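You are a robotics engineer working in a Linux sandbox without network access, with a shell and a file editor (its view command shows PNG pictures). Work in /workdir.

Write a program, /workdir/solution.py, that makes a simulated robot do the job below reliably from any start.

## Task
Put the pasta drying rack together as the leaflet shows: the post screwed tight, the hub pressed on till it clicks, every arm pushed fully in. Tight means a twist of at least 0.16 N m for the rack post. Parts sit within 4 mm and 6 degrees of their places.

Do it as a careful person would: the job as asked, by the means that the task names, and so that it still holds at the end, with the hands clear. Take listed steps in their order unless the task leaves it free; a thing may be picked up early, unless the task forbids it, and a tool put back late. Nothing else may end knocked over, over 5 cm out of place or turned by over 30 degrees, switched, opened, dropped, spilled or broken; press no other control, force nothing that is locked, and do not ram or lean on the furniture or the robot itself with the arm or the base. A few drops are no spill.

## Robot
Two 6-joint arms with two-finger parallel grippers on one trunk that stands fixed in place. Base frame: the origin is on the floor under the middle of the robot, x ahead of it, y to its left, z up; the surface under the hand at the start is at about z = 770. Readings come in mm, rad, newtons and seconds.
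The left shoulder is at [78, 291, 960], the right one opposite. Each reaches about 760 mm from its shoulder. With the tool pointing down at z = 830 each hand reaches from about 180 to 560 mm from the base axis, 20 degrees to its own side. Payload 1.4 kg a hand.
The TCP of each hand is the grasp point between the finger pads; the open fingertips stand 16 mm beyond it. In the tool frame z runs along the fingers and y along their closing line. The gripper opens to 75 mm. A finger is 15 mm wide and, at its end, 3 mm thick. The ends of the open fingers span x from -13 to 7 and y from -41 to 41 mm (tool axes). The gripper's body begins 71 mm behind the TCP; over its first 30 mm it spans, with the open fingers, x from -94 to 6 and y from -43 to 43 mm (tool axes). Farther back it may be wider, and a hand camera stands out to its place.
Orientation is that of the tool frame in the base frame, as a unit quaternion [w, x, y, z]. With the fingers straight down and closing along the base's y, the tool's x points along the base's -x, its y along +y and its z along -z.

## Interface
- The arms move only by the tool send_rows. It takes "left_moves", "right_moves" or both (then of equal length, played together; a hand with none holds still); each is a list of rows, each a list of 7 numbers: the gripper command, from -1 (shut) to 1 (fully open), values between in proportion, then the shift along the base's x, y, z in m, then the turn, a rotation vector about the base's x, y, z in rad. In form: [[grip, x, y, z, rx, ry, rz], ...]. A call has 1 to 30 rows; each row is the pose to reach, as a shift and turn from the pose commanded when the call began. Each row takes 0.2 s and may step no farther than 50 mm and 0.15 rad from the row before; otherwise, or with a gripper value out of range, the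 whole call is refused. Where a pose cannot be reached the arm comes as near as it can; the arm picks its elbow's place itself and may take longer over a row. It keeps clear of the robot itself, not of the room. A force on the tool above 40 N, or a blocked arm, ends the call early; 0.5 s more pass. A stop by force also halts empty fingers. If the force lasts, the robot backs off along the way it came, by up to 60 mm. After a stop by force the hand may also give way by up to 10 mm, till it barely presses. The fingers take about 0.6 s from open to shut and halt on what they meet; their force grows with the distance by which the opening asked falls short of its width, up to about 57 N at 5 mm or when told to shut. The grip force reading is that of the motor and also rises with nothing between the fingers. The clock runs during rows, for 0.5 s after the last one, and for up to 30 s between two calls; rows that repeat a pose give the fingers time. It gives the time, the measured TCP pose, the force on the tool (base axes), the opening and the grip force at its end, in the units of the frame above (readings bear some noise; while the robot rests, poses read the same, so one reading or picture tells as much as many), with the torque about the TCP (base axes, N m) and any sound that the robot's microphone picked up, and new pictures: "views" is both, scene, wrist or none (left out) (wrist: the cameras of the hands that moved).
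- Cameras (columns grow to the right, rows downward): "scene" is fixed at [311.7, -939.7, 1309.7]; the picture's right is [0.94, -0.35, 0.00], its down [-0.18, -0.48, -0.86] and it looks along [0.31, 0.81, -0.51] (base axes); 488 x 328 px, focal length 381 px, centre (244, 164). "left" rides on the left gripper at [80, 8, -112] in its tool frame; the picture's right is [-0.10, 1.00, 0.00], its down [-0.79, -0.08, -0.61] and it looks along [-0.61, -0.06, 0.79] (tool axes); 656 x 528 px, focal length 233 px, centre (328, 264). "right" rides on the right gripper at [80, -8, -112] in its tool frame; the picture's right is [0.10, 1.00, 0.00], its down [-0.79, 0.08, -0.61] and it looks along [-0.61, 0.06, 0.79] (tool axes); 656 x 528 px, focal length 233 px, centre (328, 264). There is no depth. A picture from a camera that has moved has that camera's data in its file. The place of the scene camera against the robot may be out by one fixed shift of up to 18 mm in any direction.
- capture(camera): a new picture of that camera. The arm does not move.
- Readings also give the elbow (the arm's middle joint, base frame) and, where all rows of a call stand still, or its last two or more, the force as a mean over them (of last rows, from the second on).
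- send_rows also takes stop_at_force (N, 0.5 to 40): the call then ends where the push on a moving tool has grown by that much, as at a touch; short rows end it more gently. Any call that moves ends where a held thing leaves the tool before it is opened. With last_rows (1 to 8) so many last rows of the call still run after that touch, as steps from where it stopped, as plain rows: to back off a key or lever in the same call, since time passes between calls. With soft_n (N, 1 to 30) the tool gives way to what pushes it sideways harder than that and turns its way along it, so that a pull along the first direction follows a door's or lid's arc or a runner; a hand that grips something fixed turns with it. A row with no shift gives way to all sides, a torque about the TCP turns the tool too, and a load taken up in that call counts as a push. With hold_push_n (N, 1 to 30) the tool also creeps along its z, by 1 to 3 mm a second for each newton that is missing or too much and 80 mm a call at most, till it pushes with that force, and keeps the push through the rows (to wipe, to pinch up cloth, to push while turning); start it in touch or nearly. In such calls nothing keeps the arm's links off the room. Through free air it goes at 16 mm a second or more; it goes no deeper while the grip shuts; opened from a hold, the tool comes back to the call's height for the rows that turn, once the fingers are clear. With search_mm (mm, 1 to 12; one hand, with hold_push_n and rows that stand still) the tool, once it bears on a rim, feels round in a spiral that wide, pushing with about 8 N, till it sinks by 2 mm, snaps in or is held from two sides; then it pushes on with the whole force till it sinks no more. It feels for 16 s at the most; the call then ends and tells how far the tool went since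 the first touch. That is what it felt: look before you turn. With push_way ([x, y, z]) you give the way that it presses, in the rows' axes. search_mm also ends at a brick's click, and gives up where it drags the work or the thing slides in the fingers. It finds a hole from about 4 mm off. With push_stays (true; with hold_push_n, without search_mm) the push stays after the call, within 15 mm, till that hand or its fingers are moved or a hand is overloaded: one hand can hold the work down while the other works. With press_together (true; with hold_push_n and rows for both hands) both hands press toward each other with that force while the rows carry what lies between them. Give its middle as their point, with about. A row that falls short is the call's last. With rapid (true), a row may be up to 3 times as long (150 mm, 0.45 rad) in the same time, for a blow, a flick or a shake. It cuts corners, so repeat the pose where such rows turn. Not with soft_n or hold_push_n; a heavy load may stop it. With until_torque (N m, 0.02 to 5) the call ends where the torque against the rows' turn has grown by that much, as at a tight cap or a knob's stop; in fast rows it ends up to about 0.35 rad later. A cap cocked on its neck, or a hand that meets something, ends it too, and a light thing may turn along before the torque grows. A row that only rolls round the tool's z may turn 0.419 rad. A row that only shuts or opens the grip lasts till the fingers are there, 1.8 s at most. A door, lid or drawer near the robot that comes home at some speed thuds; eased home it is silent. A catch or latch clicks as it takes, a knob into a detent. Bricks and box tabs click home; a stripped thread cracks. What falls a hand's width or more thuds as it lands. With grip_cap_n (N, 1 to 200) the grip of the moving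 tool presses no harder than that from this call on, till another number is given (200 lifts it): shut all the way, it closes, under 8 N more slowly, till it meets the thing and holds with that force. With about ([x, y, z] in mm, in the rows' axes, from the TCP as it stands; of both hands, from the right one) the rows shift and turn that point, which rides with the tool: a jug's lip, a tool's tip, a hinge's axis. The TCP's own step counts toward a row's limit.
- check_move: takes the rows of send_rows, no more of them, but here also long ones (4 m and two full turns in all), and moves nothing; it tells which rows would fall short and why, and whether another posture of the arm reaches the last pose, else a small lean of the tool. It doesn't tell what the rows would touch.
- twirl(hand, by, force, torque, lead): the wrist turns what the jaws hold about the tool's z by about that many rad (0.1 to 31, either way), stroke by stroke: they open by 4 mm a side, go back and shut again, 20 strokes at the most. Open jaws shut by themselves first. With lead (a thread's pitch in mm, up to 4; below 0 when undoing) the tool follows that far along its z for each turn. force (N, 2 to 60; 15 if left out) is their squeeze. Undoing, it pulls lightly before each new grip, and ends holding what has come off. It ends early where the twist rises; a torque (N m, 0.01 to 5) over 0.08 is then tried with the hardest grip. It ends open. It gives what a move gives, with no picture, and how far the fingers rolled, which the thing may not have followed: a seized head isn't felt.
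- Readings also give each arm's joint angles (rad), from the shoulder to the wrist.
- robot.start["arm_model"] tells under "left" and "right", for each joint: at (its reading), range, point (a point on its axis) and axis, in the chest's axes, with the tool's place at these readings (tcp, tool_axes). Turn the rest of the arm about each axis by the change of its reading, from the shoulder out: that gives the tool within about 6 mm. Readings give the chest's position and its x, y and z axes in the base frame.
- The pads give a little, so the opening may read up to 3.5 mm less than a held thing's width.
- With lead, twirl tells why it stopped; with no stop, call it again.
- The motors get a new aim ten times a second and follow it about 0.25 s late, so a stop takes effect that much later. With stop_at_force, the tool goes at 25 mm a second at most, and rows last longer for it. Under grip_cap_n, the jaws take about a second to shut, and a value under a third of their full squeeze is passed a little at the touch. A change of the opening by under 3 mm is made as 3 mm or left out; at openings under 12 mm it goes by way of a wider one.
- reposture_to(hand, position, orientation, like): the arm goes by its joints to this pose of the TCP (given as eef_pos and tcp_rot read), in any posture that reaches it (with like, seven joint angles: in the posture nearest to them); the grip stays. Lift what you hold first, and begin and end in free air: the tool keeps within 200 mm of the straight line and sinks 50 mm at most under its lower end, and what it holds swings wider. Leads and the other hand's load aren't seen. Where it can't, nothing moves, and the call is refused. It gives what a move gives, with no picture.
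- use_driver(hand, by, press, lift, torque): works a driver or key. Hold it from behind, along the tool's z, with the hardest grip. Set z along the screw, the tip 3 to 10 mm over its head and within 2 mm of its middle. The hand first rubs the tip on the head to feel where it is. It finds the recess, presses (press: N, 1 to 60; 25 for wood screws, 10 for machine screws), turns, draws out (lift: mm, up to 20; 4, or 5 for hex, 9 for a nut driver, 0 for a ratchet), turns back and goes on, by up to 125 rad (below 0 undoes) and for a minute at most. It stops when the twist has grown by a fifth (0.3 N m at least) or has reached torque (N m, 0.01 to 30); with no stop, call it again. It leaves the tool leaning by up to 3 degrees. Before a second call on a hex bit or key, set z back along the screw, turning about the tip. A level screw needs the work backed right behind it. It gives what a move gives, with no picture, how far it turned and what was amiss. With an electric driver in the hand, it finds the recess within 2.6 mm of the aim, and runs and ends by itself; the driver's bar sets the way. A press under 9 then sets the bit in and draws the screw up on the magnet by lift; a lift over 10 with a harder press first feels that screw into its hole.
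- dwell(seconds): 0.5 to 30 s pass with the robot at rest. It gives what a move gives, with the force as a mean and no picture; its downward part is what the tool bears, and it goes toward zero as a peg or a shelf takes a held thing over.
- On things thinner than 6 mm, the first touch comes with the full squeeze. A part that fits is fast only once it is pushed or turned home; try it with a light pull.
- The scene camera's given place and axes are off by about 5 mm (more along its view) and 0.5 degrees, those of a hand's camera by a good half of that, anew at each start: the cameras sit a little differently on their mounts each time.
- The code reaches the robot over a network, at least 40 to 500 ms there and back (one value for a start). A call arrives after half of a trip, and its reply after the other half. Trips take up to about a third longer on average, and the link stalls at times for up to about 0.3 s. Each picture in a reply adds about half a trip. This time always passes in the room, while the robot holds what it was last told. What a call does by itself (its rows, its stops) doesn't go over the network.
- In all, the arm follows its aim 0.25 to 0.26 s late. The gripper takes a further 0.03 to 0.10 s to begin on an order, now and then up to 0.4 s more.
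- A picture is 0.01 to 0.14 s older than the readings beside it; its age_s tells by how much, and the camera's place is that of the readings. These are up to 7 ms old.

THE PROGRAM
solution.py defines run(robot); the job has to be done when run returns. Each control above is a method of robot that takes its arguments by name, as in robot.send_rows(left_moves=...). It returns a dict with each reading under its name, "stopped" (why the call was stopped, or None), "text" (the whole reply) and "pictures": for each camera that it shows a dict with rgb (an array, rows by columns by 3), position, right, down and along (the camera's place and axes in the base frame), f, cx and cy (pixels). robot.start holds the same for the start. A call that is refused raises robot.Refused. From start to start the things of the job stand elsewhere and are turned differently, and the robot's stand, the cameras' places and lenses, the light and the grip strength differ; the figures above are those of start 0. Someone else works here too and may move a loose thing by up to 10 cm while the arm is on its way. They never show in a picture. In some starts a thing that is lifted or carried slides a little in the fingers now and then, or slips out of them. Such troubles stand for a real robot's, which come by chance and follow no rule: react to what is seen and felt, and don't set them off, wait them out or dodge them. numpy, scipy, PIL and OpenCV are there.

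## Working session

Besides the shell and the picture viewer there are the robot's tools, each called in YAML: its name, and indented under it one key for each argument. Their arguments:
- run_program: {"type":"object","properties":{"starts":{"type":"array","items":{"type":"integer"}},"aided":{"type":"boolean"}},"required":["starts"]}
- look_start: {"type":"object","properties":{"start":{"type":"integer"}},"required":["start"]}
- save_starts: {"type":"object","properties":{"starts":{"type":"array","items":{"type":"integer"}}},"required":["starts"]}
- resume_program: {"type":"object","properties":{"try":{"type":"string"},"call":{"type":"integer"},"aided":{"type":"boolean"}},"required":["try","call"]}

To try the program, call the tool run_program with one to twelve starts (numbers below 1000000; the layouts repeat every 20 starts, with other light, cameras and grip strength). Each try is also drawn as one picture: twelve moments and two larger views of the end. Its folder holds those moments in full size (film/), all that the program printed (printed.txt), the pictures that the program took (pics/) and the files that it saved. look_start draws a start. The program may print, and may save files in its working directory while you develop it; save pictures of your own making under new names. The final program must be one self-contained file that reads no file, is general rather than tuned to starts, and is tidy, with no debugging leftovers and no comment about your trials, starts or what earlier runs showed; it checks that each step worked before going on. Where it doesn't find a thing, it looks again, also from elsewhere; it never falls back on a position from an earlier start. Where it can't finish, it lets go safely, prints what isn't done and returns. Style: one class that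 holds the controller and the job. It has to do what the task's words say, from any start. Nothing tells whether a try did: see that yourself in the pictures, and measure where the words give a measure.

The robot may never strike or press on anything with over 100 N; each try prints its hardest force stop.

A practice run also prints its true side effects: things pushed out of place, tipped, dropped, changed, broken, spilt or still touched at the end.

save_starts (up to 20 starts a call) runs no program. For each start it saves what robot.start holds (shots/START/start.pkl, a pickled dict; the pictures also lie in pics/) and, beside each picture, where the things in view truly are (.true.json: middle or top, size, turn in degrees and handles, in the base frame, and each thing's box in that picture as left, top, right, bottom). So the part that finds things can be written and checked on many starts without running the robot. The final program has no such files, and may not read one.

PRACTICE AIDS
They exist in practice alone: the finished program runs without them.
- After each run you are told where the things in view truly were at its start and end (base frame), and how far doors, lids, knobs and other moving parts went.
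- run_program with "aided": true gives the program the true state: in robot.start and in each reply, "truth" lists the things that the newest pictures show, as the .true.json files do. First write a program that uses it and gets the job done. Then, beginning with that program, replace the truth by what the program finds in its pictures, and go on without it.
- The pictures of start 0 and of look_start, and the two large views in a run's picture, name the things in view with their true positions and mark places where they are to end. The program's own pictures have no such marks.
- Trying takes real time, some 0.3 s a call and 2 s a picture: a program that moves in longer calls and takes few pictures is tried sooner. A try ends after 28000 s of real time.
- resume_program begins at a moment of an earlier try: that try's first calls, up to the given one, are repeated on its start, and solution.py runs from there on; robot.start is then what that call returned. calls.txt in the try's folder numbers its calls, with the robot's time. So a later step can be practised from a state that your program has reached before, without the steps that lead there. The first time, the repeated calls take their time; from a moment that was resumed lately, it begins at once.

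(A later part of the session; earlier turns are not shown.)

```bash
cd /workdir && sed -n 200,560p solution.py
```

```text
        if widening == 0 and away > rim.radius * 1.05:
            for side in (-1, 1):
                start = rim.radius * heading(bearing(eye) + side * np.arccos(rim.radius / away)) + Z * rim.z
                edges.append(line_edge(start, start + Z * rise, min(3.0, rise / 12)))
    return np.vstack(edges)


def beads(radius, points):
    """Balls as rows (x, y, z, radius). They stand in for a body where only its clearance matters."""
    return np.column_stack([points, np.full(len(points), float(radius))])


def rod_beads(radius, top):
    return beads(radius, np.linspace(radius, top - radius, 15)[:, None] * Z)


def hand_beads(gap):
    """The fingers, the gripper's body, the wrist and the camera on its strut."""
    finger = np.array([[-1, 1, 9, 7], [-3, 2, -5, 9], [-18, 2, -15, 9], [-2, 4, -22, 9], [-10, 8, -42, 17], [-38, 5, -45, 15]])
    return np.vstack([(finger + [0, gap / 2, 0, 0]) * [1, side, 1, 1] for side in (-1, 1)]
                     + [beads(24, box((-72, -43, -14), (-24, 0, 24), [-80])), beads(36, box([-44], [0], (-120, -160, -200))),
                        beads(50, [[-35, 0, -240]]), beads(22, box([80], (-8, 8), [-120])), beads(12, box((20, 48), [0], [-124]))])


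def carry_beads(pose, balls):
    return np.column_stack([carry(pose, balls[:, :3]), balls[:, 3]])


def gaps_between(balls, others):
    return cdist(balls[:, :3], others[:, :3]) - balls[:, 3:] - others[:, 3]


OPEN_FINGERS = finger_outline([[6.8, 38.9, 14.5], [8.1, 43.5, -16.0], [9.9, 57.6, -54.4]],
                              [[5.0, 37.5, 14.4], [-7.9, 37.4, 13.0], [-40.0, 37.7, -33.8]])

# The parts. Each has its z along its axis and its origin at the end that goes onto or into another part.
ARM_LENGTH, ARM_RADIUS, ARM_DEPTH = 155.0, 6.0, 20.7
POST_RADIUS, POST_SHOULDER, POST_TOP = 14.0, 199.8, 214.0
FOOT_RADIUS, FOOT_HEIGHT, POST_SEAT, STUD_TOP, THREAD_START = 85.0, 19.0, 19.5, 34.0, 10.0
HUB_FLAT, HOLE_HEIGHT, KNOB_RADIUS, KNOB_GRIP = 40.0, 13.65, 13.2, 47.0

# A seat is the mouth of a joint, in the part that offers it, with its z outward and the depth of the finished joint.
STUD = Record(name="stud", mouth=frame(Z * STUD_TOP), depth=STUD_TOP - POST_SEAT)
TENON = Record(name="tenon", mouth=frame(Z * POST_TOP), depth=POST_TOP - POST_SHOULDER)
HOLES = [Record(name=f"hole {k + 1}", cross=k % 2, depth=ARM_DEPTH,
                mouth=rod_frame(HUB_FLAT * heading(k * np.pi / 4) + Z * HOLE_HEIGHT, k * np.pi / 4)) for k in range(8)]

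# An arm has play in its hole: it droops by that, and may stay askew.
DROOP, *SKEWS = (varied(np.eye(4), doubt(0, 0, 0, *angles), Z * ARM_DEPTH / 2) for angles in ((0, 2.5), (-3, 0), (3, 0)))

# Changes that are easily missed: the post's tenon is small from afar, and the hub looks alike at every eighth of a turn.
END_FOR_END = frame(Z * POST_SHOULDER, turn(X * np.pi))
EIGHTHS = [frame(ZERO, turn(Z * k * np.pi / 4)) for k in (1, -1, 2, -2)]

# From above, a part shows at about its height over the board as a patch of its stuff, with half sizes between inner
# and outer. It is tried there at each of its yaws, and is sure when so great a share of its outline fits.
# Loose, fallen and slip tell how it may shift on the board, in a fall and in the fingers; slide how far along its axis.
# The entry forces push it at its seat till it is started so deep; the fingers seem to go deeper by its spring, in mm
# per N. Where it misses the seat, it is tried again a stride farther aside.
KINDS = {
    "foot": Record(shape=turned_shape([(84, 1), (FOOT_RADIUS, 2.2), (FOOT_RADIUS, 15.4), (81.7, FOOT_HEIGHT)],
                                      [(3.3, 17), (3.3, 33), (2.3, STUD_TOP)]),
                   beads=beads(10, np.vstack([ring(75, 9, 32), ring(40, 9), Z * 24])), middle=Z * 10, lies=False,
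                   stuff="marble", height=12.0, inner=(54, 54), outer=(102, 102), yaws=[0], sure=0.62,
                   loose=doubt(6, 6), fallen=doubt()),
    "post": Record(shape=turned_shape([(13, 0), (POST_RADIUS, 1), (POST_RADIUS, 198.5), (12.8, POST_SHOULDER)],
                                      [(8, 198), (8, 213), (7, POST_TOP)]),
                   beads=rod_beads(POST_RADIUS, POST_TOP), middle=Z * 104, lies=True, period=2 * np.pi,
                   stuff="wood", height=19.0, inner=(90, 9), outer=(126, 30), yaws=[0, 180], sure=0.78,
                   loose=doubt(2, 6, 6, 3, 1), fallen=doubt(6, 0, 0, 0, 3), slip=doubt(2, 1, 4, 1.5, 4), slide=120,
                   width=27.0, opening=60.0, weight=0.9, entry=(3, 5, 7, 9, 11, 13), started=6.0, spring=0.7, stride=2.4),
    "hub": Record(shape=hub_shape([(KNOB_RADIUS, 24), (KNOB_RADIUS, 50), (11, 53.7)], 40.1, 0.6, 26.7, 6.6),
                  beads=beads(14, np.vstack([ring(29, 13.5, 8), Z * 40])), middle=Z * 20, lies=False, period=np.pi / 4,
                  stuff="wood", height=16.0, inner=(27, 27), outer=(60, 60), yaws=[0, 15, 30], sure=0.78,
                  loose=doubt(6, 6, 0.5, 0, 0, 6), fallen=doubt(0, 0, 6, 6, 6), slip=doubt(2, 2, 2, 4, 4, 4), slide=16,
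                  width=26.4, opening=60.0, weight=1.1, entry=(1.5, 3, 5, 8, 10), started=3.5, spring=0.3, stride=1.2),
    "arm": Record(shape=turned_shape([(4.3, 0), (ARM_RADIUS, 1.8), (ARM_RADIUS, 153.2), (4.3, ARM_LENGTH)]),
                  beads=rod_beads(ARM_RADIUS, ARM_LENGTH), middle=Z * ARM_LENGTH / 2, lies=True, period=np.pi,
                  stuff="wood", height=11.0, inner=(69, 3), outer=(90, 15), yaws=[0], sure=0.78,
                  loose=doubt(2, 4, 6, 3, 1), fallen=doubt(6, 0, 0, 0, 3), slip=doubt(2, 1, 4, 1.5, 4), slide=88,
                  width=11.0, opening=38.0, weight=0.1, entry=(3, 6, 8.5, 10, 12), started=3.5, spring=0.22, stride=1.0),
}


def lying(kind, place, yaw, height):
    """The pose of a part that lies over the place; a rod's axis is so high above it."""
    return rod_frame(place + Z * height, yaw) @ frame(-kind.middle) if kind.lies else frame(place, turn(Z * yaw))


# ---------------------------------------------------------------- pictures

def make_view(picture):
    rgb = picture["rgb"].astype(np.float32)
    return Record(tones=cv2.GaussianBlur(rgb, (0, 0), 0.6) / 128, size=np.array(rgb.shape[1::-1]), f=picture["f"],
                  centre=np.array([picture["cx"], picture["cy"]]) - 0.5,
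                  pose=frame(picture["position"], axes_from(picture["right"], picture["down"], picture["along"])))


def project(points, f, centre):
    """Pixels of points given in a camera's frame."""
    return centre + f * points[..., :2] / np.maximum(points[..., 2:], 1.0)


def in_picture(view, points):
    pixels = project(points, view.f, view.centre)
    return (points[..., 2] > 15) & np.all((pixels > 3) & (pixels < view.size - 4), axis=-1)


def sample(image, pixels):
    return cv2.remap(image, pixels.astype(np.float32), None, cv2.INTER_CUBIC, borderMode=cv2.BORDER_REPLICATE)


def hidden(points, shape, pose, grown):
    """Which points the shape hides, all in the camera's frame; it is grown by so many mm for each point."""
    back = inverse(pose)
    eye, rays = back[:3, 3], points @ back[:3, :3].T
    found = np.zeros(len(points), bool)
    for piece in shape.solids:
        share = np.clip(rays @ (piece.middle - eye) / np.sum(rays ** 2, axis=1), 0, 1)
        near = np.flatnonzero(np.linalg.norm(eye + share[:, None] * rays - piece.middle, axis=1) < piece.radius)
        rate = rays[near] @ piece.faces[:, :3].T
        cut = (grown[near, None] - piece.faces[:, :3] @ eye - piece.faces[:, 3]) / np.where(np.abs(rate) < 1e-9, 1e-9, rate)
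        found[near] |= np.where(rate < 0, cut, 0).max(axis=1, initial=0) < np.where(rate >= 0, cut, 1).min(axis=1, initial=1)
    return found


def find_edges(view, pixels, normals, width):
    """The offset along each normal to the clearest edge nearby, and how strong that edge is."""
    offsets = np.arange(-width - 1.5, width + 1.6, 0.5)
    along = normals[:, ::-1] * [1, -1]
    spots = pixels[:, None] + offsets[:, None] * normals[:, None]
    profile = sum(sample(view.tones, spots + k * along[:, None]) for k in (-1.2, 0, 1.2)) / 3
    slope = profile[:, 2:] - profile[:, :-2]
    grey = slope.mean(axis=2)
    strength = np.sqrt(grey ** 2 + 9 * np.sum((slope - grey[..., None]) ** 2, axis=2))
    before, middle, after = strength[:, :-2], strength[:, 1:-1], strength[:, 2:]
    offsets = offsets[2:-2]
    score = np.where((middle >= before) & (middle > after), middle * np.exp(-(offsets / width) ** 2), 0.0)
    best, rows = score.argmax(axis=1), np.arange(len(pixels))
    before, middle, after = before[rows, best], middle[rows, best], after[rows, best]
    fine = 0.25 * (after - before) / np.maximum(2 * middle - before - after, 1e-6)
    return offsets[best] + np.clip(fine, -0.5, 0.5), np.where(score[rows, best] > 0, middle, 0.0)


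def mark_edges(view, shapes, poses, count, width):
    """Pairs the visible edge points of the first count shapes with the nearest edges in the picture."""
    edges = [edges_seen_from(shape, inverse(pose)[:3, 3]) for shape, pose in zip(shapes[:count], poses)]
    body = np.repeat(np.arange(count), [len(part) for part in edges])
    edges = np.vstack(edges)
    points, steps = np.einsum("nij,nkj->kni", poses[body, :3, :3], edges.reshape(-1, 2, 3))
    points = points + poses[body, :3, 3]
    pixels = project(points, view.f, view.centre)
    along = project(points + steps, view.f, view.centre) - pixels
    spacing = np.linalg.norm(along, axis=1)
    keep = np.flatnonzero(in_picture(view, points) & (spacing > 0.3))
    for index, (shape, pose) in enumerate(zip(shapes, poses)):
        keep = keep[~hidden(points[keep], shape, pose, np.where(body[keep] == index, -0.25, 1.0))]
    normals = along[keep, ::-1] * [-1, 1] / spacing[keep, None]
    offset, strength = find_edges(view, pixels[keep], normals, width) if len(keep) else (np.zeros(0), np.zeros(0))
    return (body[keep], edges[keep], pixels[keep] + offset[:, None] * normals, normals,
            np.clip((strength - 0.02) / 0.08, 0, 1), np.minimum(spacing[keep] / 3, 1))


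def settle(misses, x, spread, worth, scales, tolerance):
    """One robust least-squares step: an x that makes the misses small and is itself small beside its spread.

    Misses that are large beside the scales, which are taken in turn, count for little. Returns x and what is still missed.
    """
    miss = misses(x)
    slopes = np.column_stack([(misses(x + 1e-3 * step) - miss) / 1e-3 for step in np.diag(spread)])
    move = np.zeros(len(x))
    for scale in scales:
        weight = worth / (1 + ((miss + slopes @ move) / scale) ** 2) ** 2 / (tolerance + 0.75 * scale) ** 2
        move = -np.linalg.solve(slopes.T @ (slopes * weight[:, None]) + np.eye(len(x)), slopes.T @ (weight * miss) + x / spread)
    return x + move * spread, miss + slopes @ move


def fit(views, shapes, count, place, spread, widths, start=None):
    """Fits a scene to the edges in its pictures, searching ever narrower bands of the given widths in pixels.

    place(x) gives the poses of all shapes in each camera's frame, and x is expected to be zero within the spread.
    The first count shapes are measured; the others only hide them. For each measured shape the result tells how
    many of its edge points were in view (shown) and how many of them lie on an edge of the picture (matched), and
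    the same for its ends: the edges that run across its axis.
    """
    x = np.zeros(len(spread)) if start is None else start
    for width in widths:
        marks = [mark_edges(view, own, poses, count, width) for view, own, poses in zip(views, shapes, place(x))]
        shot = np.repeat(np.arange(len(views)), [len(mark[0]) for mark in marks])
        body, edges, found, normals, clear, worth = (np.concatenate(column) for column in zip(*marks))
        f, centre = np.array([[view.f] for view in views])[shot], np.array([view.centre for view in views])[shot]

        def misses(guess):
            poses = place(guess)[shot, body]
            seen = np.einsum("nij,nj->ni", poses[:, :3, :3], edges[:, :3]) + poses[:, :3, 3]
            return np.sum((project(seen, f, centre) - found) * normals, axis=1)

        x, miss = settle(misses, x, spread, worth * clear, np.geomspace(width, max(0.4, width / 5), 6), 0.7)
    agree, across = (np.abs(miss) < 1.0) & (clear > 0.3), np.abs(edges[:, 5]) < 0.5 * np.linalg.norm(edges[:, 3:], axis=1)
    shown, matched, ends_shown, ends_matched = (np.bincount(body, worth * among, count) for among in (1, agree, across, across & agree))
    return Record(x=x, shown=shown, matched=matched, ends_shown=ends_shown, ends_matched=ends_matched)


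def share_found(result, members):
    """How much of the outline of each group of shapes a fit has found; a short outline counts for less."""
    return members @ result.matched / (members @ result.shown + 8)


def has_ends(result, k):
    return result.ends_matched[k] >= 0.6 * result.ends_shown[k] + 2


def likeness(result, k):
    """The share of a shape's outline that a fit has found, with its ends counted thrice: any two lines may pass for a rod's sides."""
    return (result.matched[k] + 2 * result.ends_matched[k]) / (result.shown[k] + 2 * result.ends_shown[k] + 8)


def find_landmarks(view, gripper, tool):
    """Rays to the distinct spots of the picture that are not on the gripper, and a description of each."""
    grey = cv2.createCLAHE(3.0, (6, 6)).apply(np.clip(view.tones.mean(axis=2) * 128, 0, 255).astype(np.uint8))
    spots, descriptions = cv2.SIFT_create(2500, contrastThreshold=0.02).detectAndCompute(grey, None)
    rays = unit(np.column_stack([(cv2.KeyPoint_convert(spots) - view.centre) / view.f, np.ones(len(spots))]))
    free = ~hidden(400 * rays, gripper, tool, np.full(len(rays), 4.0))
    return Record(rays=rays[free], descriptions=descriptions[free])


def shared_rays(first, second):
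    """The rays to the landmarks that two pictures have in common."""
    pairs = cv2.BFMatcher().knnMatch(first.descriptions, second.descriptions, k=2)
    clear = [best for best, runner_up in pairs if best.distance < 0.8 * runner_up.distance]
    return first.rays[[match.queryIdx for match in clear]], second.rays[[match.trainIdx for match in clear]]


def ray_misses(first, second, rays):
    """By how many degrees each pair of rays from two cameras fails to meet."""
    line, a, b = unit(second[:3, 3] - first[:3, 3]), rays[0] @ first[:3, :3].T, rays[1] @ second[:3, :3].T
    return np.cross(a, b) @ line / np.sqrt(2.001 - (a @ line) ** 2 - (b @ line) ** 2) / DEG


# The work area seen from above, as a grid of cells.
CELL = 3.0
PLAN = np.stack(np.meshgrid(np.arange(240, 820, CELL), np.arange(-700, 700, CELL), [0.0], indexing="ij"), axis=-1)[:, :, 0]


def plan_of(view, camera, tool, gripper, height, slant):
    """Which cells the picture shows within the slant, their colour, and how far each looks like board, wood and marble."""
    back = inverse(camera)
    points = carry(back, PLAN + Z * height)
    known = in_picture(view, points) & (np.linalg.norm(points, axis=2) < slant * (camera[2, 3] - height))
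    known[known] = ~hidden(points[known], gripper, back @ tool, np.full(known.sum(), 2.0))
    r, g, b = cv2.split(np.log(np.maximum(sample(view.tones, project(points, view.f, view.centre)), 0) + 0.1))
    red, yellow = r - g, r - b
    not_blue = known & (yellow > -0.2)
    if not_blue.sum() < 500:
        return None
    board = not_blue & (red < np.percentile(red[not_blue], 8) + 0.06)
    red, yellow, blue, bright = (layer - np.median(layer[board]) for layer in (red, yellow, b, r))
    glare = np.clip((r - 0.66) / 0.05, 0, 1)
    wood = np.clip(np.maximum(yellow / 0.12 - 0.5, bright / 0.15 - 1.7), glare, 1)
    marble = np.clip(red / 0.04 - 0.6, glare, 1) * np.clip((0.17 - yellow) / 0.06, 0, 1) * np.clip(blue / 0.1, 0, 1)
    return {"known": known, "board": board, "wood": wood, "marble": marble, "colour": np.dstack([yellow / 0.2, bright / 0.4])}


def board_area(plans):
    """The cells within the outline of the largest stretch of board."""
    votes = sum(plan["board"] - 0.3 * plan["known"] for plan in plans if plan)
    cells = cv2.morphologyEx((votes > 0).astype(np.uint8), cv2.MORPH_OPEN, np.ones((5, 5), np.uint8))
    outline = max(cv2.findContours(cells, cv2.RETR_EXTERNAL, cv2.CHAIN_APPROX_SIMPLE)[0], key=cv2.contourArea)
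    return cv2.fillConvexPoly(np.zeros_like(cells), cv2.convexHull(outline), 1)


def cells_of(points):
    """The column and the row of the plan under each point."""
    return (points[..., 1::-1] - PLAN[0, 0, 1::-1]) / CELL


def find_patches(plan, kind):
    """Places and yaws at which a patch of the kind's stuff and size stands out from its surroundings, the clearest first."""
    known = plan["known"]
    rows, columns = np.nonzero(known)
    layers = np.dstack([plan[kind.stuff] * known, known, plan["colour"]]).astype(np.float32)
    middle = np.array([columns.max() + columns.min(), rows.max() + rows.min()]) / 2
    size = int(np.hypot(np.ptp(rows), np.ptp(columns))) + 1
    (long, wide), (end, side) = (np.round(np.array(sizes) / CELL).astype(int) for sizes in (kind.inner, kind.outer))
    best, yaws = np.zeros(known.shape, np.float32), np.zeros(known.shape)
    for yaw in np.arange(0, 180, 3) * DEG if long > wide else np.arange(0, 90, 30) * DEG:
        axes = np.array([[np.cos(yaw), -np.sin(yaw)], [np.sin(yaw), np.cos(yaw)]])
        warp = np.column_stack([axes, size / 2 - axes @ middle])
        turned = cv2.warpAffine(layers, warp, (size, size))
        core, rim = cv2.blur(turned, (2 * wide + 1, 3)), cv2.blur(turned, (3, 3))

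        def alike(inside, outside):
            contrast = np.minimum(np.hypot(*cv2.split(inside[..., 2:] - outside[..., 2:])), 1)
            return outside[..., 0] * (1 - contrast) + 0.5 * (1 - outside[..., 1])

        sides = np.maximum(*[cv2.blur(alike(core, np.roll(rim, way * side, 1)), (1, 2 * long + 1)) for way in (1, -1)])
        ends = sum(alike(np.roll(core, way * long, 0), np.roll(core, way * end, 0)) for way in (1, -1)) / 2
        score = cv2.blur(core[..., 0] + 0.3 * (1 - core[..., 1]), (1, 2 * long + 1)) - 0.6 * (sides + ends)
        score = cv2.GaussianBlur(score, (0, 0), 0.2 * (side - wide), sigmaY=0.3 * (end - long))
        score = cv2.warpAffine(score, warp, known.shape[::-1], flags=cv2.INTER_LINEAR | cv2.WARP_INVERSE_MAP)
        yaws[score > best] = yaw
        best = np.maximum(best, score)
    peaks = (best > 0.4) & (best == cv2.dilate(best, np.ones((4 * wide + 11,) * 2, np.uint8)))
    return sorted(zip(best[peaks], PLAN[peaks], yaws[peaks]), key=lambda peak: -peak[0])


# ---------------------------------------------------------------- the arms' joints

JOINTS = [0, 1, 3, 4, 5, 6]
STIFFNESS = np.array([80.0, 80.0, 80.0, 11.0, 11.0, 11.0])        # N m per rad
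DEAD_BAND = np.array([0.45, 1.4, 0.9, 1.0, 0.85, 0.75]) * DEG     # how far a sliding joint trails its aim
STRETCHED, STRAIGHTEST = 0.245, 0.44                              # the elbow of the stretched arm, and its limit short of that


def make_chain(model, chest):
    chain = Record(at=np.array(model["at"])[JOINTS], points=carry(chest, model["point"])[JOINTS],
                   axes=unit(np.array(model["axis"])[JOINTS]) @ chest[:3, :3].T,
                   tool=chest @ frame(model["tcp"], axes_from(*model["tool_axes"])))
    chain.low, chain.high = (np.array(model["range"])[JOINTS] + [0.03, -0.03]).T
    chain.low[2] = STRAIGHTEST
    return chain


def links(chain, joints):
    """The tool's pose, and a point and the axis of each joint."""
    moved, points, axes = np.eye(4), [], []
    for point, axis, angle in zip(chain.points, chain.axes, joints - chain.at):
        points.append(moved[:3, :3] @ point + moved[:3, 3])
        axes.append(moved[:3, :3] @ axis)
        swing = turn(axis * angle)
        moved = moved @ frame(point - swing @ point, swing)
    return moved @ chain.tool, np.array(points), np.array(axes)


def forward(chain, joints):
    return links(chain, joints)[0]


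def jacobian(chain, joints, point=ZERO):
    """How a point of the tool shifts and the tool turns with each joint."""
    tool, points, axes = links(chain, joints)
    return np.vstack([np.cross(axes, carry(tool, point) - points).T, axes.T])


def solve(chain, pose, seed, low, high):
    """The joints within the limits that come nearest to the pose, and by how many mm they miss it."""
    joints, weight = np.clip(seed, low, high), np.array([1, 1, 1, 200, 200, 200.0])
    for _ in range(40):
        miss = step_between(forward(chain, joints), pose) * weight
        slopes = np.vstack([jacobian(chain, joints) * weight[:, None], 7 * np.eye(6)])
        step = lsq_linear(slopes, np.r_[miss, ZERO, ZERO], (low - joints, high - joints), method="bvls").x
        joints = np.clip(joints + step * 0.3 / max(np.abs(step).max(), 0.3), low, high)
        if np.abs(step).max() < 3e-4:
            break
    return joints, length(miss)


def poses_between(start, end, pace):
    step = step_between(start, end)
    count = int(max(length(step[:3]), 270 * length(step[3:])) / pace) + 1
    return [nudged(start, step * share) for share in np.arange(1, count + 1) / count]
```

```bash
cd /workdir && sed -n 560,900p solution.py
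```

```text
    return [nudged(start, step * share) for share in np.arange(1, count + 1) / count]


# ---------------------------------------------------------------- the controller and the job

BOARD_LEVEL, BOARD_THICKNESS = 779.0, 9.5
ROOM = 35.0                                                       # the clearance that a travelling hand tries to keep
MISREAD = np.repeat([0.3, 3.5], 3) * DEG                          # how far a joint may be from its reading
PLAY = 0.4 * DEG                                                  # how far a joint may differ from its corrected reading
CLEAR, LIKELY, FAINT = 0.7, 0.6, 0.35                             # shares of an outline that must be found
WIDE, NEAR = (14, 9, 6, 4, 2.5, 2), (6, 4, 2.5, 2)                # bands in which edges are sought

# A stance is (distance before a target, height over it, pitch in degrees).
OVERVIEWS = [((550, 320), (80, 230, 74)), ((500, -10), (110, 240, 70)), ((580, 95), (150, 120, 45))]
SEARCH_STANCES = [(80, 200, 72), (130, 200, 62), (180, 200, 55), (120, 300, 55), (200, 300, 45)]
STUD_STANCES = [(90, 66, 40), (120, 75, 35), (160, 90, 30)]
TENON_STANCES = [(130, 7, 25), (160, 15, 30), (200, 20, 25)]
RACK_STANCES = [(90, 110, 55), (110, 100, 48), (110, 70, 45), (160, 70, 45), (200, 70, 35)]

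# The holds by which the rack is turned, with their height over the board and the pull that lightens it.
POST_HOLD = Record(height=100.0, pitch=15 * DEG, width=27.0, lift=3.0, tolerance=(5, 20))
KNOB_HOLD = Record(height=POST_SEAT + POST_SHOULDER + KNOB_GRIP + 1, pitch=40 * DEG, width=26.4, lift=4.5, tolerance=(4, 3))
FOOT_TORQUE = 1.0                                                 # N m with which the foot turns on the board
TIGHT = 0.7                                                       # N m: far more than is asked, and than friction can feign
PRESS_REACH, WORK_REACH = 455.0, 495.0                            # the rack from the nearer shoulder: for the hub, for the arms
HANDY = 450.0                                                     # how far from its shoulder a hand picks things up best
POST_GRIPS = [(88, 90), (96, 86), (102, 82), (98, 82), (101, 80), (88, 94)]   # distance and pitch, so that the camera clears the board
ARM_GRIP = 97.5                                                   # from an arm's nose
ARM_FORCES = (10, 10, 10, 11, 11, 12, 12, 13, 13, 13)
MOST_SETBACKS = 20
OUTWARD = 8 * DEG                                                 # how far the hands at the hub lean apart


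class RackBuilder:
    """Controls both arms and does the job. A setback is raised as a RuntimeError, and the step is then tried anew.

    Each part has a parent (the board, a hand or another part) and its local pose in that parent. An arm's true joints
    are its readings, plus an offset found at the outset, plus the slack that its last picture showed.
    """

    def __init__(self, robot):
        self.robot, self.now, self.heard = robot, robot.start, ""
        self.hands = [self.make_hand(index, name, side) for index, (name, side) in enumerate((("left", 1), ("right", -1)))]
        self.board = Record(name="board", parent=None, local=frame(Z * BOARD_LEVEL), kind=Record(middle=ZERO), area=None, cradles=[])
        names = ["foot", "post", "hub"] + [f"arm {k + 1}" for k in range(8)]
        self.parts = [Record(name=name, kind=KINDS[name.split()[0]], parent=self.board, local=None, lost=True,
                             fast=False, seat=None, troubles=0, misses=0, pushes=0) for name in names]
        self.foot, self.post, self.hub, *self.arms = self.parts
        self.press_place, self.work_place, self.inspected = None, None, False

    def make_hand(self, index, name, side):
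        chest = frame(self.now["chest position"], axes_from(*self.now["chest axes"]))
        chain = make_chain(self.now["arm_model"][name], chest)
        tool = pose_from(self.now[name + "_eef_pos"], self.now[name + "_tcp_rot"])
        plumb = solve(chain, tool_frame(chain.points[0] + [300, 0, 100], 0.0, np.pi / 2), chain.at, chain.low, chain.high)[0]
        return Record(name=name, index=index, side=side, chain=chain, base=chain.points[0], plumb=plumb,
                      mount=inverse(tool) @ make_view(self.now["pictures"][name]).pose, offset=np.zeros(6), shift=ZERO,
                      slack=np.zeros(6), aim=None, adrift=True, landing=None, opening=75.0, hold=None)

    def set_offset(self, hand, offset):
        """The wrist's offsets turn the tool, but the readings are gauged to be right at the TCP when it hangs plumb.

        The larger that shift, the farther from the stretched arm the readings cease to be of use.
        """
        hand.offset = offset
        hand.shift = (forward(hand.chain, hand.plumb) - forward(hand.chain, hand.plumb + offset * np.repeat([0, 1], 3)))[:3, 3]
        hand.chain.low[2] = np.clip(STRETCHED + 0.016 * abs(hand.shift[0]), STRAIGHTEST, 0.6)

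    # ------------------------------------------------------------ where things are

    def call(self, control, **arguments):
        self.now = getattr(self.robot, control)(**arguments)
        self.heard += "".join(line for line in self.now["text"].splitlines() if line.startswith("heard"))

    def joints(self, hand):
        """The joint readings, sharpened by the finer reading of the tool's pose."""
        coarse = np.array(self.now[hand.name + "_joint angles"])[JOINTS]
        tool = pose_from(self.now[hand.name + "_eef_pos"], self.now[hand.name + "_tcp_rot"])
        weight = np.array([8, 8, 8, 1000, 1000, 1000.0])
        miss = step_between(forward(hand.chain, coarse), tool) * weight
        slopes = jacobian(hand.chain, coarse) * weight[:, None]
        return coarse + np.linalg.solve(slopes.T @ slopes + 1500 ** 2 * np.eye(6), slopes.T @ miss)

    def tool(self, hand, joints=None, slack=None):
        joints, slack = self.joints(hand) if joints is None else joints, hand.slack if slack is None else slack
        return shifted(forward(hand.chain, joints + hand.offset + slack), hand.shift)

    def gap(self, hand):
        return self.now[hand.name + "_finger_gap"]

    def other(self, hand):
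        return self.hands[1 - hand.index]

    def by_distance(self, place):
        return sorted(self.hands, key=lambda hand: level_distance(hand.base, place))

    def pose(self, thing, tools=None):
        if thing in self.hands:
            return self.tool(thing) if tools is None else tools[thing.index]
        return thing.local if thing.parent is None else self.pose(thing.parent, tools) @ thing.local

    def middle(self, part):
        return carry(self.pose(part), part.kind.middle)

    def level(self):
        return self.board.local[2, 3]

    def floor(self, place):
        """The height of the board there, or of the table beside it."""
        return self.level() - BOARD_THICKNESS * (not sample(self.board.area, cells_of(place[None, None])).item())

    def balls(self, part):
        return carry_beads(self.pose(part), part.kind.beads)

    def attach(self, part, parent):
        part.local, part.parent = inverse(self.pose(parent)) @ self.pose(part), parent

    def held(self, hand):
        return next((part for part in self.parts if part.parent is hand), None)

    def rides_on(self, part, thing):
        return part is thing or part in self.parts and self.rides_on(part.parent, thing)

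    def known(self):
        lost = [part for part in self.parts if part.lost]
        return [part for part in self.parts if not any(self.rides_on(part, other) for other in lost)]

    def rack(self):
        """The foot with all that has been put onto it."""
        return [part for part in self.parts if self.rides_on(part, self.foot)]

    # ------------------------------------------------------------ reach and room

    def solve(self, hand, pose, seed=None):
        """The joint readings at which the tool comes nearest to the pose, and by how many mm it misses."""
        error = hand.offset + hand.slack
        seed = self.joints(hand) if seed is None else seed
        joints, miss = solve(hand.chain, shifted(pose, -hand.shift), seed + error, hand.chain.low + error, hand.chain.high + error)
        return joints - error, miss

    def reach(self, hand, pose, seed=None):
        joints, miss = self.solve(hand, pose, seed)
        if miss > 6:
            raise RuntimeError(f"the {hand.name} hand cannot reach {pose[:3, 3].round()}")
        return joints

    def clearance(self, hand, spare=(), opening=None, floor=None):
        """A function that tells how far the hand and its load, at a tool pose, stay from all but the spared things.

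        A rack that is lost from sight is taken to stand near where it was.
        """
        load, other = self.held(hand), self.other(hand)
        own = [hand_beads(load.kind.width if load else opening or hand.opening)]
        own = np.vstack(own + [carry_beads(load.local, load.kind.beads)] if load else own)
        unsure = self.rack() if self.foot.lost and self.foot.local is not None else []
        parts = [part for part in self.known() + unsure if part not in (load, *spare)]
        others = np.vstack([self.balls(part) + [0, 0, 0, 30 * (part in unsure)] for part in parts]
                           + [carry_beads(self.tool(other), hand_beads(other.opening) + [0, 0, 0, 15])] * (other not in spare)
                           + [beads(0, [hand.base])])

        def room(tool):
            balls = carry_beads(tool, own)
            return min(gaps_between(balls, others).min(), (balls[:, 2] - balls[:, 3]).min() - (floor or self.level()))
        return room

    def can_reach(self, hand, *poses, spare=0.1):
        """Whether the hand reaches the poses with so much to spare before the elbow is stretched or the wrist bent fully back."""
        least = [max(STRAIGHTEST + spare, hand.chain.low[2] + 0.08), hand.chain.low[3] + spare]
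        solutions = (self.solve(hand, pose) for pose in poses)
        return all(miss < 1.5 and all(joints[2:4] >= least) for joints, miss in solutions)

    def facing(self, hand, target, stance, outward=0.0):
        """The tool's pose in a stance toward the target, swung by so many degrees away from the other hand."""
        distance, height, pitch = stance
        yaw = bearing(target - hand.base) - hand.side * outward * DEG
        return tool_frame(target - distance * heading(yaw) + Z * height, yaw, pitch * DEG)

    def viewpoint(self, hand, target, stances):
        """The first pose in one of the stances toward the target that the hand reaches with room to spare, or None."""
        room = self.clearance(hand)
        poses = (self.facing(hand, target, stance, outward) for stance in stances for outward in (15, 30, 0, 45))
        return next((pose for pose in poses if room(pose) > 15 and self.can_reach(hand, pose)), None)

    # ------------------------------------------------------------ moves

    def take_command(self, hand):
        """Gives the arm an aim that is known exactly: the pose in which it stands."""
        hand.aim = np.clip(self.joints(hand), hand.chain.low, hand.chain.high)
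        pose = forward(hand.chain, hand.aim)
        try:
            self.call("reposture_to", hand=hand.name, position=pose[:3, 3].tolist(), like=np.insert(hand.aim, 2, 0).tolist(),
                      orientation=np.roll(Rotation.from_matrix(pose[:3, :3]).as_quat(), 1).tolist())
            hand.adrift = False
        except self.robot.Refused:
            hand.adrift = True

    def play(self, *tracks, may_stop=False, **options):
        """Plays (hand, joint aims) tracks of equal length together, adding rows wherever a step is too long."""
        tracks = [(hand, np.clip([hand.aim, *aims], hand.chain.low, hand.chain.high)) for hand, aims in tracks]
        marks, times = np.arange(len(tracks[0][1])), []
        for k in marks[:-1]:
            steps = [step_between(forward(hand.chain, aims[k]), forward(hand.chain, aims[k + 1])) for hand, aims in tracks]
            pieces = int(max(max(length(step[:3]) / 44, length(step[3:]) / 0.135) for step in steps)) + 1
            times += list(k + np.arange(1, pieces + 1) / pieces)
        for first in range(0, len(times), 30):
            moves = {}
            for hand, aims in tracks:
                start = forward(hand.chain, hand.aim)
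                rows = np.column_stack([np.interp(times[first:first + 30], marks, column) for column in aims.T])
                steps = np.array([step_between(start, forward(hand.chain, row)) for row in rows]) / [1000, 1000, 1000, 1, 1, 1]
                moves[hand.name + "_moves"] = np.insert(steps, 0, hand.opening / 37.5 - 1, axis=1).tolist()
                hand.aim = rows[-1]
            self.call("send_rows", **moves, **options)
            trouble = self.now["stopped"] or ("out of reach" in self.now["text"] and "a row was out of reach")
            if trouble:
                for hand, _ in tracks:
                    self.take_command(hand)
                if may_stop:
                    return False
                raise RuntimeError(trouble)
        return True

    def set_opening(self, hand, opening):
        if min(opening, 75.0) != hand.opening:
            hand.opening = min(opening, 75.0)
            self.play((hand, [hand.aim]))

    def give(self, hand, joints, force=ZERO, torque=ZERO, point=ZERO):
        """How far the joints give when the hand exerts a force (N) at a point of the tool, and a torque (N m)."""
        return jacobian(hand.chain, joints + hand.offset, point).T @ np.r_[force / 1000, torque] / STIFFNESS

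    def twist(self, hand):
        """The torque about the upright through the TCP that the strain in the joints stands for."""
        joints = self.joints(hand)
        likely = np.array([0.004, 0.004, 0.004, 0.3, 0.3, 2.0])
        slopes = jacobian(hand.chain, joints + hand.offset).T * likely / (STIFFNESS * DEAD_BAND)[:, None]
        return likely[5] * np.linalg.solve(slopes.T @ slopes + np.eye(6), slopes.T @ ((hand.aim - joints) / DEAD_BAND))[5]

    def neutral(self, hand, joints):
        """The aim at which the joints would rest there under the hand's load, were there no friction."""
        load = self.held(hand)
        return joints + self.give(hand, joints, Z * load.kind.weight, point=carry(load.local, load.kind.middle)) if load else joints

    def relax(self, *hands):
        self.play(*[(hand, [self.neutral(hand, self.joints(hand))] * 2) for hand in hands])

    def follow(self, hand, path, **wrench):
        """Takes the joints along the path, leading each by its dead band while it moves."""
        reached, lead, aims = self.joints(hand), np.zeros(6), []
        for joints in path:
            moving = np.abs(joints - reached) > 0.15 * DEG
            lead, reached = np.where(moving, np.sign(joints - reached), lead), np.where(moving, joints, reached)
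            aims.append(self.neutral(hand, joints) + lead * DEAD_BAND + self.give(hand, joints, **wrench))
        self.play((hand, aims + [aims[-1]] * 2 + [self.neutral(hand, path[-1])]))

    def move(self, hand, *poses, pace=25.0, **wrench):
        """Takes the tool through the poses in straight lines, as far as it reaches."""
        path, start = [self.joints(hand)], self.tool(hand)
        for end in poses:
            for pose in poses_between(start, end, pace):
                path.append(self.solve(hand, pose, path[-1])[0])
            start = end
        self.follow(hand, path[1:-1] + [(path[-2] + path[-1]) / 2, path[-1]], **wrench)

    def withdraw(self, hand, distance):
        tool = self.tool(hand)
        self.move(hand, shifted(tool, -distance * tool[:3, 2]))

    def travel(self, hand, goal):
        """Takes the tool to the goal by the shortest way that keeps clear of the parts and of the other hand."""
        if hand.adrift:
            self.take_command(hand)
        hand.landing, room = None, self.clearance(hand)
        nodes = [self.joints(hand), self.reach(hand, goal)]
        for joints, pose in zip(list(nodes), (self.tool(hand), goal)):
            back = 90 * unit((hand.base - pose[:3, 3]) * [1, 1, 0])
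            up = Z * max(60.0, self.level() + 300 - pose[2, 3])
            nodes += [self.solve(hand, shifted(pose, shift), joints)[0] for shift in (Z * 70, up, back + Z * 40, back + up)]
        nodes.append(self.solve(hand, self.resting(hand))[0])

        def leg(start, end):
            step = step_between(self.tool(hand, nodes[start]), self.tool(hand, nodes[end]))
            count = int(max(length(step[:3]) / 32, length(step[3:]) / 0.12, np.abs(nodes[end] - nodes[start]).max() / 0.15)) + 1
            return np.linspace(nodes[start], nodes[end], count + 1)

        costs, least = np.zeros((2, len(nodes), len(nodes)))
        for start, end in zip(*np.triu_indices(len(nodes), 1)):
            rooms = np.array([room(self.tool(hand, joints)) for joints in leg(start, end)])
            costs[start, end] = len(rooms) + np.sum((np.maximum(ROOM - rooms, 0) / 6) ** 2)
            least[start, end] = least[end, start] = rooms.min()
        following = shortest_path(costs, directed=False, indices=1, return_predecessors=True)[1]
        path, start = [], 0
        while start != 1:
            if least[start, following[start]] < min(3, room(self.tool(hand)), room(goal)) - 3:
                raise RuntimeError(f"the {hand.name} hand has no clear way to {goal[:3, 3].round()}")
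            path += list(leg(start, following[start]))
            start = following[start]
        self.follow(hand, path[1:-1] + [(path[-2] + path[-1]) / 2, path[-1]])

    def resting(self, hand):
        return tool_frame(np.array([330, hand.side * 380, self.level() + 230]), 0.0, 65 * DEG)

    def park(self, hand):
        if length(self.tool(hand)[:3, 3] - self.resting(hand)[:3, 3]) > 40:
            self.travel(hand, self.resting(hand))

    def land(self, hand, goal, way, beyond=0.0):
        """Runs up to the goal along the way, and beyond it, with every joint sliding so that friction acts alike each time.

        What the joints fall short of a goal in free air is made up for in the landings that follow.
        """
        start = self.joints(hand)
        there, past = (self.reach(hand, shifted(goal, way * distance)) for distance in (0, beyond))
        run_up = there - self.solve(hand, shifted(goal, -15 * way), there)[0]
        gain = 0.6 if hand.landing else 1.0
        hand.landing = hand.landing or Record(sides=np.where(run_up < -0.3 * DEG, -1.0, 1.0), fix=np.zeros(6))
        sides = hand.landing.sides
        back = there - sides * np.maximum(np.abs(run_up), np.repeat([0.8, 1.6], 3) * DEG)
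        aims = [self.neutral(hand, start + (back - start) * share) + np.sign(back - start) * DEAD_BAND for share in (0.5, 1, 1, 1)]
        path = [*np.linspace(back, there, 5), (there + past) / 2, past, past]
        aims += [self.neutral(hand, joints) + sides * DEAD_BAND for joints in path]
        self.play((hand, aims + hand.landing.fix))
        if not beyond:
            hand.landing.fix = hand.landing.fix + gain * (past - self.joints(hand))

    def land_within(self, hand, goal, way, tolerance):
        """Lands up to three times, till the TCP is within the (level, upright) tolerance of the goal."""
        for _ in range(3):
            miss = self.tool(hand)[:3, 3] - goal[:3, 3]
            if length(miss[:2]) > tolerance[0] or abs(miss[2]) > tolerance[1]:
                self.land(hand, goal, way)


    # ------------------------------------------------------------ seeing

    def shoot(self, *hands):
        """New pictures from these hands, with the state of both hands at that moment."""
        self.play(*[(hand, [hand.aim]) for hand in hands], views="wrist")
        return Record(views=[(hand, make_view(self.now["pictures"][hand.name])) for hand in hands],
                      joints=[self.joints(hand) for hand in self.hands], slack=[hand.slack for hand in self.hands],
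                      grippers=[gripper_shape(self.gap(hand)) for hand in self.hands])
```

```bash
cd /workdir && sed -n 900,1200p solution.py
```

```text
                      grippers=[gripper_shape(self.gap(hand)) for hand in self.hands])

    def tools_at(self, moment):
        return [self.tool(*state) for state in zip(self.hands, moment.joints, moment.slack)]

    def camera_at(self, moment):
        hand = moment.views[0][0]
        return self.tools_at(moment)[hand.index] @ hand.mount

    def adjust(self, moments, measured, loose, widths, play=PLAY, misread=0.0):
        """Fits the joints and the loose (thing, doubt) pairs to the edges of the measured parts.

        Nothing changes until the result's accept() is called.
        """
        parts = measured + [part for part in self.known() if part not in measured]
        shots = [(k, hand, view) for k, moment in enumerate(moments) for hand, view in moment.views]
        spread = np.zeros((1 + len(moments), 2, 6))
        spread[0] = misread
        for k, hand, _ in shots:
            spread[1 + k, hand.index] = play
        spread = np.vstack([spread.reshape(-1, 6)] + [amount for _, amount in loose])
        state = np.vstack([hand.offset for hand in self.hands] + [moment.slack for moment in moments] + [np.zeros((len(loose), 6))])
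        free, before = spread > 0, [thing.local for thing, _ in loose]
        pivots = [Z * thing.seat.depth / 2 if thing.parent in self.parts else thing.kind.middle for thing, _ in loose]

        def apply(x):
            values = state.copy()
            values[free] = x
            values = iter(values)
            for hand in self.hands:
                self.set_offset(hand, next(values))
            for moment in moments:
                moment.slack = [next(values), next(values)]
            for (thing, _), local, pivot in zip(loose, before, pivots):
                thing.local = varied(local, next(values), pivot)

        def place(x):
            apply(x)
            tools = [self.tools_at(moment) for moment in moments]
            return np.array([inverse(tools[k][hand.index] @ hand.mount) @ np.array([self.pose(part, tools[k]) for part in parts] + tools[k])
                             for k, hand, _ in shots])

        shapes = [[part.kind.shape for part in parts] + moments[k].grippers for k, _, _ in shots]
        result = fit([view for _, _, view in shots], shapes, len(measured), place, spread[free], widths, state[free])
        result.accept, result.undo = lambda: apply(result.x), lambda: apply(state[free])
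        result.undo()
        return result

    def slide_to_ends(self, moment, part, amount):
        """Moves the part along its axis to where its outline fits best, if its ends are found there."""
        local, shifts, fits, scores = part.local, np.arange(-part.kind.slide, part.kind.slide + 1, 4.0), [], []
        if part.parent in self.parts:
            shifts = shifts[shifts >= min(0, self.depth(part) - part.seat.depth - 2)]
        for shift in shifts:
            part.local = local @ frame(Z * shift)
            fits.append(self.adjust([moment], [part], [(part, amount)], (9, 5, 2.5), 0.0))
            misses = fits[-1].shown[0] - fits[-1].matched[0] + fits[-1].ends_shown[0]
            scores.append(fits[-1].ends_matched[0] - 0.4 * misses - 2 * bool(shift))
        best, part.local = fits[np.argmax(scores)], local
        if has_ends(best, 0):
            best.accept()

    def look(self, hands, loose, widths=NEAR, measured=None, least=FAINT):
        """Measures the loose (part, doubt) pairs in new pictures, and returns those parts that it didn't recognise.

        Until the first of them fits, it is also tried from the edges of its doubt. And as a part's sides fit wherever
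        it has slid along its axis, ends that are not found are sought along it.
        """
        moment, measured, (subject, amount) = self.shoot(*hands), measured or self.known(), loose[0]
        families = np.array([[self.rides_on(part, thing) for part in measured] for thing, _ in loose])
        steps = [np.zeros(6)] + [far * step for far in (3, -3, 7, -7) for step in np.diag(amount)[[5, 4, 3, 0, 1]] if step.any()]
        local, first = subject.local, self.adjust([moment], measured, loose, widths)
        best = first
        for step in steps:
            if share_found(best, families)[0] < CLEAR:
                subject.local = varied(local, step, subject.kind.middle)
                result = self.adjust([moment], measured, [(thing, 2 * spread) for thing, spread in loose], WIDE)
                if share_found(result, families)[0] > share_found(best, families)[0] + 0.03:
                    best = result
        sliding = [(part, spread) for part, spread in loose if spread[2] > 0.6]
        for part, spread in sliding:
            if not has_ends(best, measured.index(part)):
                best.accept()
                self.slide_to_ends(moment, part, spread)
                best = self.adjust([moment], measured, loose, NEAR)
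        first.undo()
        unseen = [part for (part, _), share in zip(loose, share_found(best, families)) if share <= least]
        unseen += [part for part, _ in sliding if best.ends_matched[measured.index(part)] < 0.3 * best.ends_shown[measured.index(part)] - 1]
        if subject not in unseen:
            self.adopt(moment, best)
        return unseen

    def rethink(self, moment, part, changes, amount, widths=NEAR):
        """Fits the part as it is and after each change of its pose, takes the best fit, and tells whether that needed a change.

        How the foot is turned shows only in the arms.
        """
        local, measured, fits = part.local, self.rack() if part in self.rack() else [part], []
        telling = np.array([other in self.arms if part is self.foot else other is part for other in measured])
        for change in [np.eye(4)] + changes:
            part.local = local @ change
            fits.append(self.adjust([moment], measured, [(part, amount)], widths))
        scores = np.array([telling @ (result.matched - LIKELY * result.shown) for result in fits])
        scores[0] += max(3, 0.02 * telling @ fits[0].shown)
        self.adopt(moment, fits[scores.argmax()])
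        return scores.argmax() > 0

    def adopt(self, moment, result):
        result.accept()
        for hand, _ in moment.views:
            hand.slack = moment.slack[hand.index]

    def confirm(self, hands, loose, widths=NEAR, measured=None):
        """Looks, and gives a part up as lost if it isn't seen in its place, unless it is fast or in a hand."""
        for part in self.look(hands, loose, widths, measured):
            if not part.fast and part.parent not in self.hands:
                self.attach(part, self.board)
                part.lost = True
            raise RuntimeError(f"the {part.name} is not seen where it should be")

    def plan_at(self, moment, height, slant=1.9):
        hand, view = moment.views[0]
        tool, gripper = self.tools_at(moment)[hand.index], moment.grippers[hand.index]
        return plan_of(view, tool @ hand.mount, tool, gripper, self.level() + height, slant)

    def is_taken(self, part, eye):
        """Whether the part would lie mostly inside another one, or be just one of its own kind as the eye sees it."""
        balls = self.balls(part)
        inside = np.zeros(len(balls), bool)
        for other in self.known():
            others = self.balls(other)
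            if other.kind is part.kind and other.parent is self.board:
                others[:, :3] = eye + (others[:, :3] - eye) * (balls[:, 2].mean() - eye[2]) / (others[:, 2:3] - eye[2])
            inside |= gaps_between(balls, others).min(axis=1) < -balls[:, 3] / 2
        return inside.mean() > 0.4

    def sight(self, moment, part, fallen):
        """Poses in which the lost part's outline fits a patch of its stuff in the picture, each with the share that fits and the eye.

        A part that may have fallen is also sought farther out, tilted, and on top of something.
        """
        kind, last, slack, sightings = part.kind, part.local, moment.slack, []
        plan, eye = self.plan_at(moment, kind.height, 2.5 if fallen else 1.9), self.camera_at(moment)[:3, 3]
        for _, place, yaw in find_patches(plan, kind)[:12] if plan else []:
            if part is self.foot and last is not None:
                yaw = bearing(last[:3, 0])
            rises = (0, 15) if fallen and kind.fallen.any() else (0,)
            for angle, rise, widths in product(yaw + np.array(kind.yaws) * DEG, rises, (WIDE, NEAR)):
                ray = eye - Z * self.level() - place
                part.local = lying(kind, place + ray * rise / ray[2], angle, kind.height)
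                if not self.is_taken(part, eye):
                    result = self.adjust([moment], [part], [(part, 2 * kind.loose + fallen * kind.fallen)], widths, 0.7 * PLAY)
                    result.accept()
                    sightings.append((likeness(result, 0), part.local, eye))
                    moment.slack = slack
        part.local = last
        return sightings

    def spot_lost(self, moments, fallen=False):
        for kind in KINDS.values():
            lost = [part for part in self.parts if part.lost and part.kind is kind]
            sightings = [one for moment in moments for one in self.sight(moment, lost[0], fallen)] if lost else []
            for share, local, eye in sorted(sightings, key=lambda one: -one[0]):
                if lost and share > kind.sure:
                    part, last = lost[0], lost[0].local
                    part.local = local
                    if self.is_taken(part, eye):
                        part.local = last
                    else:
                        lost.pop(0).lost = False

    def calibrate_mount(self, hand, moments):
        """Finds how the camera sits on the hand from the outline of the open fingers."""
        views = [view for moment in moments for owner, view in moment.views if owner is hand]
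        result = fit(views, [[OPEN_FINGERS]] * len(views), 1, lambda x: np.array([[inverse(nudged(hand.mount, x))]] * len(views)),
                     doubt(2.5, 2.5, 2.5, 0.25, 0.25, 0.25), WIDE)
        hand.mount = nudged(hand.mount, result.x)

    def calibrate_roughly(self, moments):
        """Finds the joints' offsets with which the rays to the landmarks of the room meet."""
        landmarks = [find_landmarks(view, moment.grippers[hand.index], inverse(hand.mount))
                     for moment in moments for hand, view in moment.views]
        pairs = [(a, b, shared_rays(landmarks[a], landmarks[b])) for a, b in combinations(range(len(moments)), 2)]

        def misses(guess):
            for hand, offset in zip(self.hands, guess.reshape(2, 6)):
                self.set_offset(hand, offset)
            cameras = [self.camera_at(moment) for moment in moments]
            return np.concatenate([ray_misses(cameras[a], cameras[b], rays) for a, b, rays in pairs])

        offsets = np.zeros(12)
        for scale in np.geomspace(10, 0.5, 12):
            offsets = settle(misses, offsets, np.tile(MISREAD, 2), 0.5, [scale] * 3, 1.0)[0]
        misses(offsets)

    def calibrate_finely(self, moments):
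        """Finds the parts in the pictures, and fits them and the joints' offsets to all the pictures at once."""
        self.spot_lost(moments)
        parts = self.known()
        if parts:
            loose = [(part, part.kind.loose) for part in parts] + [(self.board, doubt(z=3))]
            result = self.adjust(moments, parts, loose, WIDE, 0.7 * PLAY, MISREAD)
            result.accept()
            for part, share in zip(parts, share_found(result, np.eye(len(parts)))):
                part.lost = share < LIKELY

    def survey(self):
        """Looks over the work area with both hands, corrects their cameras and joints by it, and finds the parts."""
        moments = []
        for hand in self.hands:
            self.take_command(hand)
        for hand in self.hands:
            for (x, y), stance in OVERVIEWS:
                self.travel(hand, self.facing(hand, np.array([x, hand.side * y, self.level()]), stance))
                moments.append(self.shoot(hand))
            self.park(hand)
            self.calibrate_mount(hand, moments)
        self.calibrate_roughly(moments)
        for _ in range(3):
            self.calibrate_finely(moments)
        self.board.area = board_area([self.plan_at(moment, 0) for moment in moments])
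        self.search(fallen=False)
        self.board.cradles = [self.balls(part) + [0, 0, 0, 12] for part in self.known() if part.kind.lies]

    def search(self, fallen):
        """Looks for the lost parts, first where they were last and then all over the work area."""
        targets = [self.middle(part) for part in self.parts if part.lost and part.local is not None]
        targets += [np.array([x, side * y, 0.0]) for (x, y), _ in OVERVIEWS for side in (-1, 1)]
        for target in targets:
            for hand in self.by_distance(target):
                if not any(part.lost for part in self.parts):
                    return
                pose = self.viewpoint(hand, np.r_[target[:2], self.level()], SEARCH_STANCES)
                if pose is not None and not self.held(hand):
                    self.travel(hand, pose)
                    self.take_stock(self.shoot(hand), fallen)
                    self.park(hand)

    def take_stock(self, moment, fallen):
        """Checks the loose parts that the picture shows well, and looks in it for the lost ones."""
        parts = self.known()
        if parts:
            result = self.adjust([moment], parts, [], WIDE)
            result.accept()
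            for part, shown, matched in zip(parts, result.shown, result.matched):
                part.lost = part.parent is self.board and shown > 30 and matched < 0.2 * shown
        self.spot_lost([moment], fallen)

    # ------------------------------------------------------------ picking up and joining

    def close_on(self, hand, width):
        self.set_opening(hand, 0.0)
        if abs(self.gap(hand) - width) > 3.5:
            raise RuntimeError(f"the {hand.name} fingers stand {self.gap(hand):.1f} mm apart instead of {width:.1f}")

    def grasp(self, hand, part, grip):
        """Closes the hand on the part; the grip is the tool's pose in the part."""
        def above(height):
            return shifted(self.pose(part) @ grip, Z * height)

        self.set_opening(hand, part.kind.opening)
        self.travel(hand, above(42))
        self.confirm([hand], [(part, part.kind.loose)], WIDE, [part])
        if part is self.post and self.rethink(self.shoot(hand), part, [END_FOR_END], part.kind.loose, WIDE):
            raise RuntimeError("the post lies the other way round")
        self.land_within(hand, above(14), -Z, (4, 4))
        self.confirm([hand], [(part, part.kind.loose / 3)], NEAR, [part])
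        self.land_within(hand, above(0), -Z, (3, 3))
        self.close_on(hand, part.kind.width)
        self.attach(part, hand)

    def fetch(self, hand, part, grip):
        part.seat, part.troubles, part.misses = None, 0, part.misses + 1
        self.grasp(hand, part, grip)
        self.move(hand, shifted(self.tool(hand), Z * 40))
        self.confirm([hand], [(part, part.kind.slip)], WIDE, [part])

    def free_room(self, part):
        """How far each cell of the plan is from the board's edge and from all that lies on it but the part."""
        free = cv2.dilate(self.board.area, np.ones((9, 9), np.uint8))
        loose = [self.balls(other) for other in self.known() if other.parent is self.board and other is not part]
        for ball in np.vstack(loose + self.board.cradles):
            cv2.circle(free, cells_of(ball[:3]).round().astype(int).tolist(), int(ball[3] / CELL) + 1, 0, -1)
        return cv2.distanceTransform(free, cv2.DIST_L2, 5) * CELL

    def resting_places(self, hand, part):
        """Poses in which the part would lie clear of all else, the handiest to take it from first."""
        kind, free, places, options = part.kind, self.free_room(part), PLAN[::6, ::6].reshape(-1, 3), []
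        radius, away = kind.beads[0, 3], (places - hand.base).T
        for yaw in np.arange(0, 360, 15) * DEG:
            under = carry(lying(kind, ZERO, yaw, radius), kind.beads[:, :3])
            room = sample(free, cells_of(places[:, None] + under)).min(axis=1) - radius
            cost = np.abs(np.hypot(*away[:2]) - HANDY) + 80 * np.abs(wrap(yaw - bearing(away), kind.period)) + 6 * np.maximum(30 - room, 0)
            options += [(cost[k], places[k], yaw) for k in np.flatnonzero(room > 8)]
        return [lying(kind, place + Z * self.level(), yaw, radius) for _, place, yaw in sorted(options, key=lambda option: option[0])]

    def put_down(self, hand):
        """Lays the held part on the handiest free spot of the board that this grip allows."""
        part, room = self.held(hand), self.clearance(hand)
        for pose in self.resting_places(hand, part):
            goal = pose @ inverse(part.local)
```

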